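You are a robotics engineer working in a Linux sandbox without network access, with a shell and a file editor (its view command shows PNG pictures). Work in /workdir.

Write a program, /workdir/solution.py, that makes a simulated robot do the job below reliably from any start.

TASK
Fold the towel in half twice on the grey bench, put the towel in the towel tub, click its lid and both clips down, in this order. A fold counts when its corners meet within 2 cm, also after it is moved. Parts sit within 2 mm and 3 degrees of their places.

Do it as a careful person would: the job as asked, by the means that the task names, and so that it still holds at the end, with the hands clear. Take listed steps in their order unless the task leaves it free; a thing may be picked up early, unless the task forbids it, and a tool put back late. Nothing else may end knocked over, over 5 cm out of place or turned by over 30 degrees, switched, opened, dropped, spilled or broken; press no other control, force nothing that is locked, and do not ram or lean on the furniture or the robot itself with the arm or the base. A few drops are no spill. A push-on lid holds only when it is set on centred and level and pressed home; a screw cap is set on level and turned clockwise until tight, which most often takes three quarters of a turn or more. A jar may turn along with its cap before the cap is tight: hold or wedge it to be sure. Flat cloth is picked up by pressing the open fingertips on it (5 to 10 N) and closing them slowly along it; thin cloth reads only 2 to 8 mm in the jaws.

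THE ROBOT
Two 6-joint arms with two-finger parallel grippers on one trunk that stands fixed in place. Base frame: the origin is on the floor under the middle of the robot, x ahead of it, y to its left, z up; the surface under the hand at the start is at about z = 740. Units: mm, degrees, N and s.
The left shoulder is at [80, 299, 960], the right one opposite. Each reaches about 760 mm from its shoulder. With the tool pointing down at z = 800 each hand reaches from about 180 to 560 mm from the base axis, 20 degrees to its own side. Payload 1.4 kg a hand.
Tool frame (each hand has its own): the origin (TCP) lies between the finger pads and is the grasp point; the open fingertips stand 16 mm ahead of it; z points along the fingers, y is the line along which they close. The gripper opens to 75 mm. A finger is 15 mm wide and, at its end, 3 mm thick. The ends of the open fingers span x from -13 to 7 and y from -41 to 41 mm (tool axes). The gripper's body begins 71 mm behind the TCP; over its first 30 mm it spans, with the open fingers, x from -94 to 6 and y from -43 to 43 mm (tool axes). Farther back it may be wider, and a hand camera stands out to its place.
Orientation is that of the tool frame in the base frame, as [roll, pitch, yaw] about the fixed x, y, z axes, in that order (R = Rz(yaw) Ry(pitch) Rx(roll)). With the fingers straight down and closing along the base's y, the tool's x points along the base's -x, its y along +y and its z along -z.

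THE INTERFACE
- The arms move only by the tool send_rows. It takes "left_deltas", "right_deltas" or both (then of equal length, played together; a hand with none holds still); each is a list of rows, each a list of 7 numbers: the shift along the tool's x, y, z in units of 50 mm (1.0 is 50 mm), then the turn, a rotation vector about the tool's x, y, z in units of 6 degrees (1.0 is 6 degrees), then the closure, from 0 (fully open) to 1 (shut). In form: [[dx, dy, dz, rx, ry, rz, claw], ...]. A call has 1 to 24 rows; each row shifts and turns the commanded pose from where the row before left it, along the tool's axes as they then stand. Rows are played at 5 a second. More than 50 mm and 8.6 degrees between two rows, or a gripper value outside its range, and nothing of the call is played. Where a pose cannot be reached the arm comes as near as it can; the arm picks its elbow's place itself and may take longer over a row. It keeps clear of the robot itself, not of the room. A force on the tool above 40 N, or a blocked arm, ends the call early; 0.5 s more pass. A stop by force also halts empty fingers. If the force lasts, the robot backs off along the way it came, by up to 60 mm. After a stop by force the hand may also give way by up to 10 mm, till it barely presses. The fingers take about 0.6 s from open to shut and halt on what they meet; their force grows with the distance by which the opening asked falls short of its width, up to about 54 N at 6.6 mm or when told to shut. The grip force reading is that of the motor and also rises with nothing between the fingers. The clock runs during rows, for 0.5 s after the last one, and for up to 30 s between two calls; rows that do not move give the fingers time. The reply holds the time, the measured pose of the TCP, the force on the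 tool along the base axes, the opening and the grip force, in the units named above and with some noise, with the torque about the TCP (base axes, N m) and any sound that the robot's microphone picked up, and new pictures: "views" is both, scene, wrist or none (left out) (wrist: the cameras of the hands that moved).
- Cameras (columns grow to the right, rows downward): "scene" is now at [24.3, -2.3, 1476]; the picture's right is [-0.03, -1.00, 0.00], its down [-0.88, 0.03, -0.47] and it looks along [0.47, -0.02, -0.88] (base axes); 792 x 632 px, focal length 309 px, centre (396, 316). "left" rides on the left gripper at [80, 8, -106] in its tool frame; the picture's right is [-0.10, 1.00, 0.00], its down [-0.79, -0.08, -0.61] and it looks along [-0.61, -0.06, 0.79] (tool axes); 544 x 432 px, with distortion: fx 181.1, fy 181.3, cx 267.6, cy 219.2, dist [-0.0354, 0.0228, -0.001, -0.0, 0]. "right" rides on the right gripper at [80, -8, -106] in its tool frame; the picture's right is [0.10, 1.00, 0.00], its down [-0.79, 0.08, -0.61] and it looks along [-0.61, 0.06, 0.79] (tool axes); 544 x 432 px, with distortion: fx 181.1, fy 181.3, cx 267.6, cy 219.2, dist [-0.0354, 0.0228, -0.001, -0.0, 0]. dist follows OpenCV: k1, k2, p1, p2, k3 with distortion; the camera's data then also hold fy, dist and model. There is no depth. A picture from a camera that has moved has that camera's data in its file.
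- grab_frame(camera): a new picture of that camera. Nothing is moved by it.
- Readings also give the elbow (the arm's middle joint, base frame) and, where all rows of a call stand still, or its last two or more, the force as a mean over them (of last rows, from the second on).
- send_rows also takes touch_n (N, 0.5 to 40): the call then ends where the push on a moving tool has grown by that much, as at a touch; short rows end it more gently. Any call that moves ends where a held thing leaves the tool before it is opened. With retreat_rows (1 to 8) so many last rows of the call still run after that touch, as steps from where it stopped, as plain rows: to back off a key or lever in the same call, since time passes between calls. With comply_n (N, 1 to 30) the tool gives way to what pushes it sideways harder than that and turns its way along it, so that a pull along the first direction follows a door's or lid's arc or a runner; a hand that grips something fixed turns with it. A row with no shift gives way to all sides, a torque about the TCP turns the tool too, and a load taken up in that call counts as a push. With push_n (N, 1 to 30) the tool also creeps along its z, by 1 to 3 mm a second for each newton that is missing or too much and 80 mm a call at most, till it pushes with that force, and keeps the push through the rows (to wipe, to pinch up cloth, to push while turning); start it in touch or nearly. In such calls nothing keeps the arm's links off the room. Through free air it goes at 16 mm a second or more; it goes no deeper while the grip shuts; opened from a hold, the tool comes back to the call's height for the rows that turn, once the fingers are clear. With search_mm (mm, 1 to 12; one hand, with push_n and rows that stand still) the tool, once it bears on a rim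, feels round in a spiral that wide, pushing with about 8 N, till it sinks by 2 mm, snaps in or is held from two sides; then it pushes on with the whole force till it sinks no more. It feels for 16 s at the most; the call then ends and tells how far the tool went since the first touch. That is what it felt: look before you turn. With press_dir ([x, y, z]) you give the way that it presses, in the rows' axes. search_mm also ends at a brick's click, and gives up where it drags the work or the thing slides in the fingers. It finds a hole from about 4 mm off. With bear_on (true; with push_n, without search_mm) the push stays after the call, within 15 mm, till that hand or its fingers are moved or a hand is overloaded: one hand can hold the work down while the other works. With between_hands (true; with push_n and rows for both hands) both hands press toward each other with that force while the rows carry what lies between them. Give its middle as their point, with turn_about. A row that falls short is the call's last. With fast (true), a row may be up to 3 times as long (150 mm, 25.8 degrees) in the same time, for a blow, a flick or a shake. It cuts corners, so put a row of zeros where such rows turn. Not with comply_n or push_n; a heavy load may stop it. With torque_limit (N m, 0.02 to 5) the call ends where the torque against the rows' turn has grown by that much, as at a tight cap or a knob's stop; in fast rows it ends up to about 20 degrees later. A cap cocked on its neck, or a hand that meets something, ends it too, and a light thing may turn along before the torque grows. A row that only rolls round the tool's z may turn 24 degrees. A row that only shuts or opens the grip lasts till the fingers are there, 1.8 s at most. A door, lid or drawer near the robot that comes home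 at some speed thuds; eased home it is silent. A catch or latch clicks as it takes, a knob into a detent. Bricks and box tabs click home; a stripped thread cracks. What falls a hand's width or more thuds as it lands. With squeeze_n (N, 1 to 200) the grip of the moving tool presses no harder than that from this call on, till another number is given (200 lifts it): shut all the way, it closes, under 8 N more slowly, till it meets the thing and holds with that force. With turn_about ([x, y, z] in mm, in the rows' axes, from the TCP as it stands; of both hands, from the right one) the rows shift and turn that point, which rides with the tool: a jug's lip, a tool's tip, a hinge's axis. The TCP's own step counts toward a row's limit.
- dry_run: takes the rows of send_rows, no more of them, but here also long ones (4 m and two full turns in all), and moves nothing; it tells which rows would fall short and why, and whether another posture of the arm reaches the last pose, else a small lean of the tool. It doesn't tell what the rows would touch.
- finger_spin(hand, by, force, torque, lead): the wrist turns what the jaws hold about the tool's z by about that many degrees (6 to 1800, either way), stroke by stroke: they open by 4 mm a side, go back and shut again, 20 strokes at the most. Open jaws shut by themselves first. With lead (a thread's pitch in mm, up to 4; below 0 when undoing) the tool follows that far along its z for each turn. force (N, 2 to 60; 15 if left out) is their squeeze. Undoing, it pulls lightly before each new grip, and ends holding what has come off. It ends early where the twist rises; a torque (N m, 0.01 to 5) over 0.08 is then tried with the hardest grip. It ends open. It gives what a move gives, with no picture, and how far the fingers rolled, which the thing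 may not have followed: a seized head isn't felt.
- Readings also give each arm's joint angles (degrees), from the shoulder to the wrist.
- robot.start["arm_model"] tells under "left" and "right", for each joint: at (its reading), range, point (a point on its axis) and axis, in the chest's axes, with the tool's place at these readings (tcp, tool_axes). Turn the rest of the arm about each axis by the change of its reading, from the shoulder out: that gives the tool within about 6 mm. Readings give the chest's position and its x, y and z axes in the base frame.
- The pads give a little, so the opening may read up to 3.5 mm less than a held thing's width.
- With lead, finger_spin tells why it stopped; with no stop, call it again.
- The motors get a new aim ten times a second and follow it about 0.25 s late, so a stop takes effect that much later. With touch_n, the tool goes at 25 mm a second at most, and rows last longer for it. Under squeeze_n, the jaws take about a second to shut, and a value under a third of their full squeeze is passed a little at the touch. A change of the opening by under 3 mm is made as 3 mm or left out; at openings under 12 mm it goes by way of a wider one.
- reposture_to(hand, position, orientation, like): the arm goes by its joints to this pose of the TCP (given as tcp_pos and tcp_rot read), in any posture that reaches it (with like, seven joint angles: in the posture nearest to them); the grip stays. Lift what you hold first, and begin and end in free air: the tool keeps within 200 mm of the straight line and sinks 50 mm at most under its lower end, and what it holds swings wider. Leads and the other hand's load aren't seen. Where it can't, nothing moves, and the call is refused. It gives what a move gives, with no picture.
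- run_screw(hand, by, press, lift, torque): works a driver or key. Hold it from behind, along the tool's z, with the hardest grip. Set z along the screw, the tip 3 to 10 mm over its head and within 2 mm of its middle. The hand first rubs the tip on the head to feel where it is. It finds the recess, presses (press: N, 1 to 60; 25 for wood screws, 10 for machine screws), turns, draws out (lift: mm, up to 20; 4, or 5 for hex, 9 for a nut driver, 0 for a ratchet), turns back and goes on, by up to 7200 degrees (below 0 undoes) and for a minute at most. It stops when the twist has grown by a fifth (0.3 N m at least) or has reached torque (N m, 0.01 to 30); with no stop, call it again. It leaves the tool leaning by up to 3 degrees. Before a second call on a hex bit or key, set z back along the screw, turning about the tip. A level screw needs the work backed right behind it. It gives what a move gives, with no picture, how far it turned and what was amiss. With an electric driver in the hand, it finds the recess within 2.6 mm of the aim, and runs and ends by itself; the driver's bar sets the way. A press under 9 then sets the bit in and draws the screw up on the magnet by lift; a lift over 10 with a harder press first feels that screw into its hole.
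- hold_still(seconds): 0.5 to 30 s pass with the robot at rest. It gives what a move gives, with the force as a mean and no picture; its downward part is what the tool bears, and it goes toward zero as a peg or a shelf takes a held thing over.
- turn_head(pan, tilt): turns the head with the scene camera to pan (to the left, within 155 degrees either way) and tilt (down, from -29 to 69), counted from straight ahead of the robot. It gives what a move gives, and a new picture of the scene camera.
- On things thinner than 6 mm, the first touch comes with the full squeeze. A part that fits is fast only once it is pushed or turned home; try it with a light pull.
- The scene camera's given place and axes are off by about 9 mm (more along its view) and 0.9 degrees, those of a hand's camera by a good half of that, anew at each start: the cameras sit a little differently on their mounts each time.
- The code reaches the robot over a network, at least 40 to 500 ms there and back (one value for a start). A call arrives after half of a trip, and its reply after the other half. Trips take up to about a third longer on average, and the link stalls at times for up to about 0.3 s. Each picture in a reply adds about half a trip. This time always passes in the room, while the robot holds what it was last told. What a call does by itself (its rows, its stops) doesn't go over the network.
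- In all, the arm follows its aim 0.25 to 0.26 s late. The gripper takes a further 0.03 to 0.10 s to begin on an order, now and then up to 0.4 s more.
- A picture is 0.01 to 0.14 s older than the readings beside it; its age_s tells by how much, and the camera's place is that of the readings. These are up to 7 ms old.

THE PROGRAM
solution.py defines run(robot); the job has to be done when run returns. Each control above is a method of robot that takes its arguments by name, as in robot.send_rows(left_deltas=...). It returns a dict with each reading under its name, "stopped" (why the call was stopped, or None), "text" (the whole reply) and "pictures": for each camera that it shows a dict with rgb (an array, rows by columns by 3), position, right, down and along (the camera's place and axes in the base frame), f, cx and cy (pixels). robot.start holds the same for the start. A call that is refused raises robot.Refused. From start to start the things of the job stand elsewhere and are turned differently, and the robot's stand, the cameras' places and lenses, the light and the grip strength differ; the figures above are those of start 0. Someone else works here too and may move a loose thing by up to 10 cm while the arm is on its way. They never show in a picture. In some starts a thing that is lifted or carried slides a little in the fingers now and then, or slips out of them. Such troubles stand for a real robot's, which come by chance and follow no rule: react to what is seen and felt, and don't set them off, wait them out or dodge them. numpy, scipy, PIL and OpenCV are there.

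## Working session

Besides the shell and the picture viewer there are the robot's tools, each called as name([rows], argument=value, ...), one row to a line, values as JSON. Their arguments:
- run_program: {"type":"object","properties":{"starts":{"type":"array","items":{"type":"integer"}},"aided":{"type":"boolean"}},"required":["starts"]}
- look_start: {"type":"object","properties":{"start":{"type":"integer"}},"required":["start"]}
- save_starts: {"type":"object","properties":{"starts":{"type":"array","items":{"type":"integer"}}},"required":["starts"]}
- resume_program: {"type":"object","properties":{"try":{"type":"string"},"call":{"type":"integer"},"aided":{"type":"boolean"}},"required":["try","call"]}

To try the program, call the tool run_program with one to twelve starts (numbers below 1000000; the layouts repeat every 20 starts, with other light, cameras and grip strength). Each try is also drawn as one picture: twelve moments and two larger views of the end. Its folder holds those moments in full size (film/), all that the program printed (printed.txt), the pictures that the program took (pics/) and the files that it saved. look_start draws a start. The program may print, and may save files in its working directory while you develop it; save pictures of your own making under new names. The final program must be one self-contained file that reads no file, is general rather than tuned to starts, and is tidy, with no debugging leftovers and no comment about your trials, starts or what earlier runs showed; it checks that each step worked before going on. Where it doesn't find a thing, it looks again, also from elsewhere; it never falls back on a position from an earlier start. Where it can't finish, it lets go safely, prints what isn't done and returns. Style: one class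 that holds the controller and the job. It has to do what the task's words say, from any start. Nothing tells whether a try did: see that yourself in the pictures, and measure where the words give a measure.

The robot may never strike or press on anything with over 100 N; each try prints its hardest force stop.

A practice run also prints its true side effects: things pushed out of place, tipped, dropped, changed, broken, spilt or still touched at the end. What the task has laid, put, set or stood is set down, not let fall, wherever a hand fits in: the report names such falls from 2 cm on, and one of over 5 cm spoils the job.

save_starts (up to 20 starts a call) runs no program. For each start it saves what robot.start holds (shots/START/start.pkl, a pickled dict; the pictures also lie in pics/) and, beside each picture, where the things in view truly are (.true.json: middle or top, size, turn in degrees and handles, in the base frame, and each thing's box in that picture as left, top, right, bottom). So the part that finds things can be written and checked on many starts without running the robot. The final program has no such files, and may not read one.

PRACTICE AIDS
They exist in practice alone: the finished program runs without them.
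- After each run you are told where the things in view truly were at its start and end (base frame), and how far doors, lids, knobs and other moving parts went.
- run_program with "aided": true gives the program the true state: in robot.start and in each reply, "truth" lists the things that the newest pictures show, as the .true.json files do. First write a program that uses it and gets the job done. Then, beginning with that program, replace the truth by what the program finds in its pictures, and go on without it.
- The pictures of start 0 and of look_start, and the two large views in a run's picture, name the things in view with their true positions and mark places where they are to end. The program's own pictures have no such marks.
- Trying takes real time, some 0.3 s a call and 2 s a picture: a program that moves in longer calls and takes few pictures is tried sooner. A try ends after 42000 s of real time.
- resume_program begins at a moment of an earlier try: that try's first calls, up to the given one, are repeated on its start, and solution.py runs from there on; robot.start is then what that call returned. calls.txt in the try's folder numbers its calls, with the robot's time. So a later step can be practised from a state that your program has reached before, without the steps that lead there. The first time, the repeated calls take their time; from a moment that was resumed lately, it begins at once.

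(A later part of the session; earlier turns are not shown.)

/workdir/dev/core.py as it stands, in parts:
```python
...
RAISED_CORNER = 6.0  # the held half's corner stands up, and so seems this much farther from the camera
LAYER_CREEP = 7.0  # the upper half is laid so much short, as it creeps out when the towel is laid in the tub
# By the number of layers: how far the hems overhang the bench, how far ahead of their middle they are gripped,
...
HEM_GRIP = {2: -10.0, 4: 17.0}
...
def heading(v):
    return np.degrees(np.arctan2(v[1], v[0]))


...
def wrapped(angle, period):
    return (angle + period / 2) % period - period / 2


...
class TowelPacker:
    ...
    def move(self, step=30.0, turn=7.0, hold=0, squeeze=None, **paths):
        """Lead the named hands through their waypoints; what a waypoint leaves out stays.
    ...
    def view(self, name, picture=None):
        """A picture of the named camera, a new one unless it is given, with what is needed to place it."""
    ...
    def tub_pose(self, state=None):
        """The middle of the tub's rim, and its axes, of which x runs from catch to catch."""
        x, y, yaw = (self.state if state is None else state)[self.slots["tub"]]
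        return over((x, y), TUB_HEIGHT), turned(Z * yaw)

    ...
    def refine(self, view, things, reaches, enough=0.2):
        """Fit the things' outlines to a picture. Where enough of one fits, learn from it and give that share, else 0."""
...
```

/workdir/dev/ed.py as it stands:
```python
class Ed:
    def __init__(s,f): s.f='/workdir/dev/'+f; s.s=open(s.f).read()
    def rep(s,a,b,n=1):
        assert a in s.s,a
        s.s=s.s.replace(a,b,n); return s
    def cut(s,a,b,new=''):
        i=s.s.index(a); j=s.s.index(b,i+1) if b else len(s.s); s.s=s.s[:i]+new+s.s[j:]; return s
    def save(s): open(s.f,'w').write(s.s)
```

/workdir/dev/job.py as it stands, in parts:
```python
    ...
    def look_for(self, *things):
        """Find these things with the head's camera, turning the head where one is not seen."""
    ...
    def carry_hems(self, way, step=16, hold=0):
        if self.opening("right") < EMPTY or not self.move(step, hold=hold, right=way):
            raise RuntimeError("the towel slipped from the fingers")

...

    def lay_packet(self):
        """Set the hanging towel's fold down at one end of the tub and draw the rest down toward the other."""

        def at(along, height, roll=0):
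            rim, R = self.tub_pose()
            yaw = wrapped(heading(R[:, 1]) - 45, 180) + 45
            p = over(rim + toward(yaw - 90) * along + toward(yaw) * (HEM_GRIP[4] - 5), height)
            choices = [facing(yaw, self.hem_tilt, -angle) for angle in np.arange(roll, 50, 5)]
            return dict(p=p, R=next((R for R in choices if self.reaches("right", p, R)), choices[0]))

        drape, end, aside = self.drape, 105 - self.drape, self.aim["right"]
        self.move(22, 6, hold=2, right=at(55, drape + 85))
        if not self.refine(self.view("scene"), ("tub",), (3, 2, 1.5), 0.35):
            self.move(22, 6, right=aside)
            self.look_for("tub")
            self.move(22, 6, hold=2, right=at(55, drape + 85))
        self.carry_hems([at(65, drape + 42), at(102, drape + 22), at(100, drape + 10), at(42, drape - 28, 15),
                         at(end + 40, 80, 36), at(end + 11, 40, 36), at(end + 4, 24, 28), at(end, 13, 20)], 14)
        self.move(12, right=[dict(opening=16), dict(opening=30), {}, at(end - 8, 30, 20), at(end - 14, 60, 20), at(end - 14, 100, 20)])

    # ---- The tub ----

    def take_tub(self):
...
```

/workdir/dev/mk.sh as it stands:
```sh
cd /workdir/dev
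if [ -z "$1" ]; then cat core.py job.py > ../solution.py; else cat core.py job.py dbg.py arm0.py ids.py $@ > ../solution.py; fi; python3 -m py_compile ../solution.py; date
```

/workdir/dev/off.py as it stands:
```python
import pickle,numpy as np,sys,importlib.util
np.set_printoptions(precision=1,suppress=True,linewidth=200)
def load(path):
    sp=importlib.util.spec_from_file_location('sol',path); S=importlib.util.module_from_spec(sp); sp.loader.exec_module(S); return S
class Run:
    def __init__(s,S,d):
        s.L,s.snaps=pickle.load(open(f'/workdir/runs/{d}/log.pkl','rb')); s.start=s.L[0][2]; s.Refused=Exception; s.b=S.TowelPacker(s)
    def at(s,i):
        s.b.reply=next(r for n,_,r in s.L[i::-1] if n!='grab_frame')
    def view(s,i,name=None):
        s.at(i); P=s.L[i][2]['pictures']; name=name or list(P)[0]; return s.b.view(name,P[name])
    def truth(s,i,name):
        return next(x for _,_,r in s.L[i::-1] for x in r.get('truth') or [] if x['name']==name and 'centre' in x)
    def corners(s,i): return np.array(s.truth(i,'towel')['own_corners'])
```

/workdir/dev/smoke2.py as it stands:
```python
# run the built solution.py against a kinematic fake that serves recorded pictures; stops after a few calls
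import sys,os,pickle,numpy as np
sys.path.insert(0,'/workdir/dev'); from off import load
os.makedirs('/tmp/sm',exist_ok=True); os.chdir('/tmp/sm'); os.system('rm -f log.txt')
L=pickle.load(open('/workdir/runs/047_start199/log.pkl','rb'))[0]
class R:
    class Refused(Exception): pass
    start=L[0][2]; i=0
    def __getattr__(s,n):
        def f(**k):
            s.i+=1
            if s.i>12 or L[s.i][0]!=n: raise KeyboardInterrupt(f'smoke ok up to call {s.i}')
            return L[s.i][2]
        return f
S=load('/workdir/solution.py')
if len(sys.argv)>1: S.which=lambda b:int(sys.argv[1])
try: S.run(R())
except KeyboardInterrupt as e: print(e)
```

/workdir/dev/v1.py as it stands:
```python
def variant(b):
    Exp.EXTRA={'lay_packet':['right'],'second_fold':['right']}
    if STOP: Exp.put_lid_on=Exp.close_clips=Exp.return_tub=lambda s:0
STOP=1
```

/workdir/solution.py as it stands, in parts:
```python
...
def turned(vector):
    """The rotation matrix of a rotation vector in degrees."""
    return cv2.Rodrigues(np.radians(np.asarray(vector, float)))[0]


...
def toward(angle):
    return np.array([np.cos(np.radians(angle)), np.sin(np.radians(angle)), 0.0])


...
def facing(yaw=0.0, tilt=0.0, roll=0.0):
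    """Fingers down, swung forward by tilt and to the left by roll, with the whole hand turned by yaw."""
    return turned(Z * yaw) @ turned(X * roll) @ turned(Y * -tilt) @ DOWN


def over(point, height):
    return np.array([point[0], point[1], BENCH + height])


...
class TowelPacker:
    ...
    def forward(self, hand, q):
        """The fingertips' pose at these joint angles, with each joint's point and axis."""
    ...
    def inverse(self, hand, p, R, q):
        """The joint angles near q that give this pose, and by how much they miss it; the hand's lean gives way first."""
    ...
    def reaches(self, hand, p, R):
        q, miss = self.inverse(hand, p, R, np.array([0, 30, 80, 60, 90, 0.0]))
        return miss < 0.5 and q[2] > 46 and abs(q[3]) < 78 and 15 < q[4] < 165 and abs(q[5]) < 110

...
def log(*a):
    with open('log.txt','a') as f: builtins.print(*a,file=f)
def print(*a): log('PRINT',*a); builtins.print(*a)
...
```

resume_program(try="048_start200", call=64, aided=true)

```text
start 200: the program ran to its end; ended at 173 s after 11 calls; force stops 0; side effects: none; picture: runs/050_start200/film.png
truly, at the start (base frame, mm): towel middle [389.0, -105.0, 742.0], its own corners [[247.0, -282.0, 743.0], [527.0, -281.0, 741.0], [538.0, 70.0, 741.0], [243.0, 71.0, 741.0]], 95% lying open; grey bench top [469.0, 350.0, 740.0], turned -90.0 degrees; towel tub top [608.0, 284.0, 744.0], turned -103.0 degrees; towel tub middle [608.0, 284.0, 769.0], turned -103.0 degrees; blue tub lid middle [340.0, 230.0, 758.0], turned 95.0 degrees; right tub clip middle [328.0, 362.0, 754.0], turned to 99.8 degrees (shut 0.0, open 100.0); left tub clip middle [352.0, 98.0, 754.0], turned to 99.8 degrees (shut 0.0, open 100.0); crumpled t-shirt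 middle [372.0, 545.0, 770.0], its own corners (two of the hem, then the upper outer ends) [[295.0, 565.0, 742.0], [361.0, 516.0, 744.0], [360.0, 459.0, 741.0], [317.0, 634.0, 741.0]], the middle of its top edge [471.0, 520.0, 749.0], 18% lying open
truly, at the end (base frame, mm): towel middle [384.0, -76.0, 747.0], its own corners [[450.0, 14.0, 750.0], [450.0, 13.0, 745.0], [446.0, 9.0, 752.0], [452.0, 11.0, 752.0]], 26% lying open; grey bench top [469.0, 350.0, 740.0], turned -90.0 degrees; towel tub top [385.0, -64.0, 744.0], turned -90.0 degrees; towel tub middle [385.0, -64.0, 769.0], turned -90.0 degrees; blue tub lid middle [340.0, 230.0, 758.0], turned 95.0 degrees; left tub clip middle [352.0, 98.0, 754.0], turned to 99.8 degrees (shut 0.0, open 100.0); crumpled t-shirt middle [372.0, 545.0, 770.0], its own corners (two of the hem, then the upper outer ends) [[295.0, 565.0, 742.0], [361.0, 516.0, 744.0], [360.0, 459.0, 741.0], [317.0, 634.0, 741.0]], the middle of its top edge [471.0, 520.0, 749.0], 18% lying open; right tub clip middle [328.0, 362.0, 754.0], turned to 99.8 degrees (shut 0.0, open 100.0); folded orange t-shirt middle [372.0, 835.0, 771.0], turned -89.0 degrees; folded orange t-shirt middle [381.0, 828.0, 750.0], turned -91.0 degrees
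truly, parts that move: right tub clip turns from 0 (shut) to 100 (open) degrees: 99.8 at the start, 99.8 to 99.8 on the way, 99.8 at the end; left tub clip turns from 0 (shut) to 100 (open) degrees: 99.8 at the start, 99.8 to 99.8 on the way, 99.8 at the end
reach 53 200.2404630996113 45 -1
reach 90 176.2404630996113 45 -1
held tip (11.9 -88 176) x (66 63 62 69) y (-72 -68 -78 -73) z (181 178 184 183) top 186 out 5.5 spread 12
reach 88 164.2404630996113 45 -1
reach 35 128.2404630996113 45 -1
reach -13.240463099611304 80 42 -1
reach -42.240463099611304 40 36 -1
held tip (12.0 41 42) x (69 65 65 71) y (54 58 49 52) z (48 43 49 48) top 51 out 5.5 spread 11
held tip (12.2 50 19.9) x (63 62 59 67) y (70 69 59 62) z (26.0 22.0 32 30) top 33 out 9.0 spread 14
reach -67.2404630996113 100 20 -1
free tip (10.7 64 96) x (65 65 61 67) y (77 76 72 74) z (10.0 5.0 12.0 12.0) top 19 out 3.5 spread 9
```

resume_program(try="048_start211", call=66, aided=true)

```text
start 211: the program ran to its end; ended at 191 s after 11 calls; force stops 0; side effects: none; picture: runs/051_start211/film.png
truly, at the start (base frame, mm): towel middle [461.0, -158.0, 742.0], its own corners [[324.0, -340.0, 743.0], [605.0, -330.0, 741.0], [604.0, 22.0, 741.0], [309.0, 13.0, 741.0]], 94% lying open; grey bench top [519.0, 300.0, 740.0], turned -90.0 degrees; towel tub top [653.0, 190.0, 744.0], turned -9.0 degrees; towel tub middle [653.0, 190.0, 769.0], turned -9.0 degrees; blue tub lid middle [387.0, 178.0, 758.0], turned -91.0 degrees; crumpled t-shirt middle [422.0, 495.0, 770.0], its own corners (two of the hem, then the upper outer ends) [[345.0, 515.0, 742.0], [411.0, 466.0, 744.0], [410.0, 409.0, 741.0], [367.0, 584.0, 741.0]], the middle of its top edge [521.0, 470.0, 749.0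], 18% lying open; right tub clip middle [384.0, 46.0, 754.0], turned to 99.9 degrees (shut 0.0, open 100.0); left tub clip middle [389.0, 311.0, 754.0], turned to 99.9 degrees (shut 0.0, open 100.0); folded orange t-shirt middle [422.0, 785.0, 771.0], turned -89.0 degrees; folded orange t-shirt middle [431.0, 778.0, 750.0], turned -91.0 degrees
truly, at the end (base frame, mm): towel middle [410.0, -92.0, 748.0], its own corners [[320.0, -24.0, 750.0], [322.0, -29.0, 745.0], [325.0, -29.0, 752.0], [324.0, -22.0, 751.0]], 26% lying open; grey bench top [519.0, 300.0, 740.0], turned -90.0 degrees; towel tub top [397.0, -94.0, 744.0], turned 1.0 degrees; towel tub middle [397.0, -94.0, 769.0], turned 1.0 degrees; blue tub lid middle [387.0, 178.0, 758.0], turned -91.0 degrees; right tub clip middle [384.0, 46.0, 754.0], turned to 99.9 degrees (shut 0.0, open 100.0); crumpled t-shirt middle [422.0, 495.0, 770.0], its own corners (two of the hem, then the upper outer ends) [[345.0, 515.0, 742.0], [411.0, 466.0, 744.0], [410.0, 409.0, 741.0], [367.0, 584.0, 741.0]], the middle of its top edge [521.0, 470.0, 749.0], 18% lying open; left tub clip middle [389.0, 311.0, 754.0], turned to 99.9 degrees (shut 0.0, open 100.0); folded orange t-shirt middle [422.0, 785.0, 771.0], turned -89.0 degrees; folded orange t-shirt middle [431.0, 778.0, 750.0], turned -91.0 degrees
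truly, parts that move: right tub clip turns from 0 (shut) to 100 (open) degrees: 99.9 at the start, 99.9 to 99.9 on the way, 99.9 at the end; left tub clip turns from 0 (shut) to 100 (open) degrees: 99.9 at the start, 99.9 to 99.9 on the way, 99.9 at the end
held tip (11.4 -87 170) x (63 57 61 67) y (-63 -63 -75 -67) z (172 167 176 172) top 184 out 7.7 spread 15
held tip (10.0 40 40) x (62 56 59 65) y (60 62 52 59) z (46 41 48 44) top 59 out 5.6 spread 13
held tip (14.8 46 19.5) x (66 59 61 70) y (66 68 41 59) z (30.0 24.0 39 32) top 41 out 16.6 spread 30
free tip (10.8 66 96) x (69 63 63 70) y (77 75 72 73) z (10.0 5.0 12.0 11.0) top 25 out 3.5 spread 9
```

```bash
cd /workdir/dev; python3 - <<'E'
import pickle,numpy as np
from off import *
S=load('/workdir/solution.py')
for d in('050_start200','051_start211'):
    L=pickle.load(open(f'/workdir/runs/{d}/log.pkl','rb'))[0]
    for n,k,r in L:
        if n=='send_rows': print(d,r['right_joint angles'],r['right_tcp_rot'],r['right_elbow'],[l for l in r['text'].split('\n') if 'reach' in l or 'short' in l or 'clear' in l])
print(np.array(L[0][2]['arm_model']['right']['range']))
E
cat mock.py
```

```text
050_start200 [39.7, 42.9, 0.0, 68.4, 85.3, 132.2, 40.2] [-136.4, 11.4, -169.5] [213.7, -172.0, 1153.1] []
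050_start200 [49.1, 74.1, 0.0, 36.2, 86.3, 123.7, 50.0] [-145.0, 12.9, -171.8] [239.0, -93.0, 1031.8] []
050_start200 [46.4, 61.7, 0.0, 60.6, 63.0, 114.3, 45.6] [-158.7, 13.2, -175.6] [234.2, -117.2, 1085.0] []
050_start200 [47.3, 60.8, 0.0, 44.8, 80.3, 113.6, 47.1] [-159.2, 12.8, -176.2] [230.0, -115.8, 1089.1] []
051_start211 [35.1, 17.0, 0.0, 114.8, 5.5, 98.8, -63.7] [-137.8, 11.5, -80.2] [139.2, -244.0, 1212.9] []
051_start211 [46.8, 21.2, 0.0, 142.4, -18.0, 102.2, -51.4] [-145.7, 12.5, -81.8] [139.0, -215.9, 1206.1] []
051_start211 [42.7, 24.9, 0.0, 132.3, -1.0, 91.5, -49.5] [-160.5, 14.1, -85.7] [156.0, -211.2, 1199.1] []
051_start211 [43.9, 9.6, 0.0, 128.5, 19.9, 90.9, -48.1] [-162.7, 13.9, -86.0] [106.0, -255.9, 1220.0] []
[[-148.  173.]
 [ -88.  118.]
 [   0.    0.]
 [   2.  175.]
 [ -88.   88.]
 [   2.  178.]
 [-118.  118.]]
# kinematic robot + idealised perception: catches logic and reach errors
import sys,json,os,traceback
from off import *
from scipy.spatial.transform import Rotation as Rot
os.system('cat /workdir/dev/core.py /workdir/dev/job.py > /tmp/m.py'); S=load('/tmp/m.py'); globals().update({k:v for k,v in vars(S).items() if not k.startswith('__')})
S.STIFFNESS=S.STIFFNESS*1e3
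def poly(c): return np.concatenate([np.linspace(c[i],c[(i+1)%4],200) for i in range(4)])
class Fake:
    class Refused(Exception): pass
    def __init__(s,n):
        s.start=pickle.load(open(f'/workdir/shots/{n}/start.pkl','rb')); s.r=dict(s.start); s.notes=[]
    def note(s,t):
        f=sys._getframe(1)
        while f.f_code.co_name in('send_rows','play','move','travel'): f=f.f_back
        if not s.notes or s.notes[-1][0]!=(f.f_code.co_name,t[:6]): s.notes.append(((f.f_code.co_name,t[:6]),t))
    def send_rows(s,**k):
        r=dict(s.r); r['text']=''; r['stopped']=None; b=s.b; P={}
        for h in HANDS:
            p=np.array(r[h+'_tcp_pos']); R=Rot.from_euler('xyz',r[h+'_tcp_rot'],degrees=True).as_matrix(); q=np.array(r[h+'_joint angles'])[JOINTS]; P[h]=[]
            for row in k.get(h+'_deltas',[]):
                assert np.isfinite(row).all()
                p=p+R@row[:3]*50; R=R@turned(np.array(row[3:6])*6); r[h+'_opening']=max(b.thick[h],75*(1-row[6])); q0=q; q,e=b.inverse(h,p+16*R[:,2],R,q); n=len(k[h+'_deltas'])
                if e>1 or q[2]<17 or q[2]>165: s.note(f'reach {h} {p} {q} {e:.0f}')
                if np.abs(q-q0).max()>30: s.note(f'jump {h} {p} {q-q0}')
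                t,_,pts,_=b.forward(h,q); ch=[*pts[1:5],t,p+R@[90,0,-115]]; P[h].append(np.concatenate([np.linspace(u,v,5) for u,v in zip(ch,ch[1:])]))
                if min(x[0] for x in ch[2:])<200 and p[2]<900: s.note(f'stand {h} {p}')
            if not P[h]: t,_,pts,_=b.forward(h,q); ch=[*pts[1:5],t,p+R@[90,0,-115]]; P[h]=[np.concatenate([np.linspace(u,v,5) for u,v in zip(ch,ch[1:])])]*24
            r[h+'_tcp_pos']=p.tolist(); r[h+'_tcp_rot']=Rot.from_matrix(R).as_euler('xyz',degrees=True).tolist(); r[h+'_joint angles']=np.insert(q,2,0).tolist()
        d=min(np.linalg.norm(u[:,None]-v,axis=2).min() for u,v in zip(P['left'],P['right']))
        if d<130: s.note(f'arms {d:.0f}')
        if min(b.aim[h]['force'][2] for h in HANDS)<-10: r['text']='heard: snap click'
        r['t']+=n*.2+.7; s.r=r; return r
class M(TowelPacker):
    def __init__(s,n):
        f=Fake(n); super().__init__(f); f.b=s; s.thick={'left':2,'right':2}
        T={x['name']:x for x in json.load(open(f'/workdir/shots/{n}/pics/000_scene.true.json'))['things']}
        s.c=np.array(T['towel']['own_corners']); s.ye=T['grey bench']['top'][1]-650; s.wall=T['grey bench']['top'][0]+280
        s.W={k:[np.array([*T[m]['centre'][:2],740.]),turned(Z*T[m]['yaw'])] for k,m in(('lid','blue tub lid'),('tub','towel tub'))}; s.att={}; s.tub0=s.W['tub']; s.on=False
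    def view(s,name,picture=None): return dict(name=name,p=np.zeros(3))
    def sync(s,k):
        p,R=s.W[k]; s.state[s.slots[k]]=(*p[:2],heading(R[:,0])) if k=='tub' else (*(p-Z*740),0,0,heading(R[:,0])); return .5
    def find_lid(s,v,*a): return s.sync('lid')
    def find_tub(s,v): return s.sync('tub')
    def find_towel(s,v): s.tracing=v,0,0; return True
    def refine(s,v,things,*a): [s.sync(k) for k in things if k!='towel']; return .5
    def find_bench_end(s,v,near): s.bench=np.array([400,s.ye,740.]),0.; return True
    def see_towel(s,v,height=2): return poly(s.c)
    def smooth(s,h):
        a=s.sides[h].copy(); r=super().smooth(h); s.c[1]=s.c[0]+s.c[2]-s.c[3]; s.c=s.c+(s.sides[h]-a)[0]; return r
    def rect(s,x0,x1,y0,y1): s.c=np.array([(x0,y0,741),(x1,y0,741),(x1,y1,741),(x0,y1,741.)])
    def play(s,aims,o):
        f=sys._getframe(2); name=f.f_code.co_name; was={h:s.aim[h]['opening'] for h in HANDS}; before=s.pose('right')[0]
        if name=='take_handle': s.thick['left']=15
        n=super().play(aims,o); tip,R=s.pose('left')
        for k,(a,A) in s.att.items(): s.W[k]=[tip+R@a,R@A]
        if s.aim['left']['opening']>0: s.att={}
        elif was['left']>0: s.att={k:(R.T@(s.W[k][0]-tip),R.T@s.W[k][1]) for k in {'take_tub':['tub'],'take_handle':['lid']+['tub']*s.on}.get(name,[])}
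        if name=='set_lid' and 'snap' in s.heard: s.on=True; s.att['tub']=(R.T@(s.W['tub'][0]-tip),R.T@s.W['tub'][1]); s.robot.note('lid %s %.0f'%(s.W['lid'][0]-s.W['tub'][0],wrapped(heading(s.W['lid'][1][:,0])-heading(s.W['tub'][1][:,0]),180)))
        if was['right']==0 and s.aim['right']['opening']>0:
            x,y,_=before
            if name in('first_fold','lay_strip'): s.rect(x-137,x+11,y-40,y+318); s.thick['right']=4.2
            if name=='second_fold': s.rect(x-64,x+84,y+14-180,y+14)
            if name=='lay_packet': x,y,_=s.W['tub'][0]; s.rect(x-70,x+70,y-70,y+70); s.robot.note('T*%s tilt %.0f/%.0f'%(s.W['tub'][0][:2].round(),s.hem_tilt,np.degrees(np.arcsin(-s.aim['right']['R'][2,0]))))
        if name=='carry_hems' and s.layers==2 and s.aim['right']['p'][2]>880: s.c[2:,1]=s.ye+216
        if name=='slide_folded' and any(a['right']['force'].any() for a in aims): s.c[:,1]+=s.pose('right')[0][1]-before[1]
        return n
for n in map(int,sys.argv[1:]) if sys.argv[1:] else range(20):
    S.print=lambda *a:a[0].startswith('The towel lies') or print(*a)
    b=M(n)
    try: b.run()
    except Exception: print(traceback.format_exc()); break
    print(n,'t%.0f'%b.reply['t'],'home',(b.W['tub'][0]-b.tub0[0])[:2].round(),'%.0f'%wrapped(heading(b.W['tub'][1][:,0])-heading(b.tub0[1][:,0]),360),[k[0]+': '+t for k,t in b.robot.notes])
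```

```bash
cd /workdir/dev; python3 - <<'E'
import pickle,numpy as np
from off import *
S=load('/workdir/solution.py'); globals().update({k:v for k,v in vars(S).items() if not k.startswith('__')})
R_=Run(S,'048_start200'); B=R_.b
import glob,re
for yaw,tub,tilt in((0,(385,-64),14),(0,(396,-62),14),(0,(406,-132),14),(0,(453,-60),14),(0,(453,-90),20),(0,(453,-140),14),(90,(453,-60),14),(90,(453,-140),14),(90,(380,-66),14)):
    o=''
    for al,h in((53,200),(90,176),(88,164),(35,128),(-13,80),(-42,40),(-53,13)):
        p=over(np.r_[tub,0]+toward(yaw-90)*al+toward(yaw)*12,h)
        st=[a for a in range(0,61,2) if B.reaches('right',p,facing(yaw,tilt,-a))]
        so=[a for a in range(0,61,2) if B.inverse('right',p,facing(yaw,tilt,-a),np.array([0,30,80,60,90,0.]))[1]<.5]
        q,m=B.inverse('right',p,facing(yaw,tilt,-45),np.array([0,30,80,60,90,0.])); t,Rr=B.forward('right',q)[:2]; z=Rr[:,2]@turned(Z*yaw)
        f=lambda l:'%d-%d'%(l[0],l[-1]) if l else '-'
        o+=' | %s %s (%.0f,%.0f,%.0f)'%(f(st),f(so),np.linalg.norm(t-p),np.degrees(np.arcsin(z[0])),np.degrees(np.arctan2(-z[1],-z[2])))
    print(yaw,tub,tilt,o)
E
grep -h "take_packet (" ../runs/048*/log.txt | tr '\n' ' '; grep -h "^#.*lay_packet" ../runs/04[78]*/log.txt | grep -o "tub(.*" | tr '\n' ' '; python3 mock.py | grep -o "^[0-9]* \|T\*[^']*" | tr '\n' ' '
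```

```text
0 (385, -64) 14  | 0-18 0-26 (3,22,39) | 0-32 0-40 (1,16,43) | 0-34 0-42 (1,16,44) | 0-30 0-36 (1,18,41) | 0-28 0-34 (2,19,39) | 0-28 0-32 (8,19,35) | 0-26 0-30 (6,21,38)
0 (396, -62) 14  | 0-18 0-24 (3,23,39) | 0-30 0-38 (1,17,43) | 0-32 0-40 (1,16,43) | 0-30 0-36 (1,18,41) | 0-28 0-32 (2,20,39) | 0-24 0-28 (2,21,36) | 0-22 0-28 (12,22,39)
0 (406, -132) 14  | 0-30 0-40 (1,16,44) | 0-46 0-54 (0,14,45) | 0-48 0-56 (0,14,45) | 0-42 0-48 (0,14,45) | 0-40 0-44 (0,14,45) | 0-38 0-42 (0,15,44) | 0-38 0-42 (0,15,44)
0 (453, -60) 14  | 0-8 0-16 (3,25,39) | 0-22 0-30 (2,20,42) | 0-24 0-32 (1,19,42) | 0-22 0-26 (13,21,35) | 0-14 0-20 (14,25,41) | 0-10 0-16 (33,29,46) | 0-10 0-14 (42,31,49)
0 (453, -90) 20  | 0-26 0-34 (1,24,43) | 0-42 0-50 (0,20,45) | 0-44 0-52 (0,20,45) | 0-38 0-44 (0,21,45) | 0-32 0-38 (2,23,43) | 0-26 0-30 (21,28,48) | 0-24 0-28 (30,30,52)
0 (453, -140) 14  | 0-24 0-34 (1,17,43) | 0-42 0-52 (0,14,45) | 0-46 0-54 (0,14,45) | 0-38 0-46 (0,14,45) | 0-36 0-40 (1,16,44) | 0-30 0-36 (6,18,44) | 0-28 0-34 (17,20,47)
90 (453, -60) 14  | 12-60 8-60 (0,14,45) | 18-60 14-60 (0,14,45) | 16-60 12-60 (0,14,45) | 2-60 0-60 (0,14,45) | 0-60 0-60 (0,14,45) | 0-60 0-60 (0,14,45) | 0-60 0-60 (0,14,45)
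90 (453, -140) 14  | 6-60 2-60 (0,14,45) | 10-60 6-60 (0,14,45) | 8-60 4-60 (0,14,45) | 0-60 0-60 (0,14,45) | 0-60 0-60 (0,14,45) | 0-60 0-60 (0,14,45) | 0-58 0-60 (0,14,45)
90 (380, -66) 14  | 0-60 0-60 (0,14,45) | 2-60 0-60 (0,14,45) | 0-60 0-60 (0,14,45) | 0-60 0-60 (0,14,45) | 0-60 0-60 (0,14,45) | 0-60 0-60 (0,14,45) | 0-60 0-60 (0,14,45)
    take_packet (158 15.0)     take_packet (156 15.0)     take_packet (159 18.0)     take_packet (156 18.0)     take_packet (159 15.0)     take_packet (154 15.0)     take_packet (155 15.0)     take_packet (156 15.0)     take_packet (159 15.0)     take_packet (159 15.0)     take_packet (160 18.0)     take_packet (159 18.0) tub(389 -50 769 -89 0) tub(404 -54 769 -90 0) tub(377 -119 769 90 0) tub(385 -64 769 -90 0) tub(384 -61 769 -90 0) tub(374 -109 769 91 0) tub(391 -58 769 -90 0) tub(400 -136 769 -89 0) 0  T*[380. -65.] tilt 15/14 1  T*[380. -60.] tilt 15/14 2  T*[ 380. -114.] tilt 15/14 3  T*[ 399. -138.] tilt 15/14 4  T*[ 380. -125.] tilt 15/14 5  T*[390. -60.] tilt 15/14 6  T*[ 380. -108.] tilt 15/14 7  T*[ 380. -126.] tilt 15/14 8  T*[380. -73.] tilt 15/14 9  T*[394. -60.] tilt 15/14 10  T*[ 380. -133.] tilt 15/14 11  T*[ 397. -102.] tilt 15/14 12  T*[380. -65.] tilt 15/14 13  T*[397. -60.] tilt 15/14 14  T*[390. -71.] tilt 15/14 15  T*[439. -97.] tilt 15/14 16  T*[380. -65.] tilt 15/14 17  T*[ 380. -138.] tilt 15/14 18  T*[400. -60.] tilt 15/14 19  T*[ 380. -145.] tilt 15/14 
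```

```bash
cd /workdir/dev; python3 - <<'E'
from ed import Ed
e=Ed('job.py')
e.cut('    def lay_packet(self):','    # ---- The tub ----','''    def lay_packet(self):
        """Set the hanging towel's fold down at one end of the tub and draw the rest down toward the other.

        The hand leans well over as the fold lands, since a bend at the fingers shifts one half along the other."""

        def at(along, height, lean):
            rim, R = self.tub_pose()
            yaw = wrapped(heading(R[:, 1]) - 45, 180) + 45
            p = over(rim + toward(yaw - 90) * along + toward(yaw) * (HEM_GRIP[4] - 5), height)
            return dict(p=p, R=facing(yaw, self.hem_tilt, -lean))

        drape, end, aside = self.drape, 107 - self.drape, self.aim["right"]
        self.move(22, 6, hold=2, right=at(55, drape + 85, 12))
        if not self.refine(self.view("scene"), ("tub",), (3, 2, 1.5), 0.35):
            self.move(22, 6, right=aside)
            self.look_for("tub")
            self.move(22, 6, hold=2, right=at(55, drape + 85, 12))
        self.carry_hems([at(56, drape + 42, 36), at(92, drape + 18, 45), at(90, drape + 6, 45), at(35, drape - 30, 44),
                         at(end + 40, 80, 39), at(end + 11, 40, 35), at(end + 4, 24, 28), at(end, 13, 20)], 14)
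        self.move(12, right=[dict(opening=16), dict(opening=30), {}, at(end - 8, 30, 20), at(end - 14, 60, 20), at(end - 14, 100, 20)])

''').rep('107 - self.drape','105 - self.drape').save()
Ed('core.py').rep('LAYER_CREEP = 7.0','LAYER_CREEP = 6.0').save()
E
sh mk.sh; python3 mock.py | cut -c1-330; sed -i 's/STOP=1/STOP=0/' v1.py; sh mk.sh v1.py; python3 smoke2.py
```

```text
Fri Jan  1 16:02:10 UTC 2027
0 t239 home [-12.   0.] 0 ['lay_packet: T*[380. -65.] tilt 15/14', 'set_lid: lid [  0.  -0. -51.] 0']
1 t238 home [-11.   0.] -0 ['lay_packet: T*[380. -60.] tilt 15/14', 'set_lid: lid [  0.  -0. -51.] 0']
2 t236 home [-11.   0.] -0 ['lay_packet: T*[ 380. -114.] tilt 15/14', 'set_lid: lid [ -0.   0. -51.] 0']
3 t255 home [-10.   0.] 0 ['lay_packet: T*[ 399. -138.] tilt 15/14', 'set_lid: lid [ -0.   0. -51.] 0']
4 t237 home [-12.   0.] -0 ['lay_packet: T*[ 380. -125.] tilt 15/14', 'set_lid: lid [ -0.   0. -51.] 0']
5 t252 home [-12.  -0.] 0 ['park: stand left [341.1  86.1 894.8]', 'lay_packet: T*[390. -60.] tilt 15/14', 'set_lid: lid [ -0.   0. -51.] -0']
6 t244 home [-11.   0.] -0 ['carry_hems: stand right [325.1 -99.8 792.7]', 'lay_packet: T*[ 380. -108.] tilt 15/14', 'set_lid: lid [ -0.   0. -51.] -0']
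7 t244 home [-12.   0.] -0 ['carry_hems: stand right [ 325.1 -117.7  792.7]', 'lay_packet: T*[ 380. -126.] tilt 15/14', 'set_lid: lid [ -0.   0. -51.] -0']
8 t247 home [-11.   0.] -0 ['lay_packet: T*[380. -73.] tilt 15/14', 'set_lid: lid [ -0.   0. -51.] -0']
9 t259 home [-11.  -0.] 0 ['lay_packet: T*[394. -60.] tilt 15/14', 'set_lid: lid [ -0.   0. -51.] 0']
10 t238 home [-10.  -0.] -0 ['lay_packet: T*[ 380. -133.] tilt 15/14', 'set_lid: lid [ -0.   0. -51.] 0']
11 t261 home [-11.   0.] -0 ['lay_packet: T*[ 397. -102.] tilt 15/14', 'set_lid: lid [ -0.   0. -51.] -0']
12 t239 home [-11.   0.] -0 ['lay_packet: T*[380. -65.] tilt 15/14', 'set_lid: lid [  0.  -0. -51.] 0']
13 t249 home [-11.  -0.] 0 ['lay_packet: T*[397. -60.] tilt 15/14', 'set_lid: lid [ -0.   0. -51.] -0']
14 t246 home [-12.   0.] -0 ['lay_packet: T*[390. -71.] tilt 15/14', 'set_lid: lid [ -0.   0. -51.] -0']
15 t263 home [-10.   0.] -0 ['lay_packet: T*[439. -97.] tilt 15/14', 'set_lid: lid [ -0.   0. -51.] -0']
16 t239 home [-11.   0.] -0 ['lay_packet: T*[380. -65.] tilt 15/14', 'set_lid: lid [  0.  -0. -51.] 0']
17 t239 home [-12.   0.] -0 ['lay_packet: T*[ 380. -138.] tilt 15/14', 'set_lid: lid [ -0.   0. -51.] 0']
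18 t260 home [-11.  -0.] 0 ['lay_packet: T*[400. -60.] tilt 15/14', 'set_lid: lid [ -0.   0. -51.] 0']
19 t238 home [-10.   0.] -0 ['lay_packet: T*[ 380. -145.] tilt 15/14', 'set_lid: lid [ -0.   0. -51.] 0']
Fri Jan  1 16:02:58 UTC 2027
smoke ok up to call 13
```

```bash
cd /workdir/dev; python3 - <<'E'
from ed import Ed
Ed('job.py').rep('at(end + 40, 80, 39), at(end + 11, 40, 35)','at(end + 40, 80, 37), at(end + 11, 40, 34)').save()
E
sh mk.sh; python3 mock.py 6 7 8| cut -c1-330; sh mk.sh v1.py; python3 smoke2.py
```

```text
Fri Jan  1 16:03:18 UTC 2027
6 t244 home [-11.   0.] -0 ['lay_packet: T*[ 380. -108.] tilt 15/14', 'set_lid: lid [ -0.   0. -51.] -0']
7 t244 home [-12.   0.] -0 ['lay_packet: T*[ 380. -126.] tilt 15/14', 'set_lid: lid [ -0.   0. -51.] -0']
8 t247 home [-11.   0.] -0 ['lay_packet: T*[380. -73.] tilt 15/14', 'set_lid: lid [ -0.   0. -51.] -0']
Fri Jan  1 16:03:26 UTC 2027
smoke ok up to call 13
```

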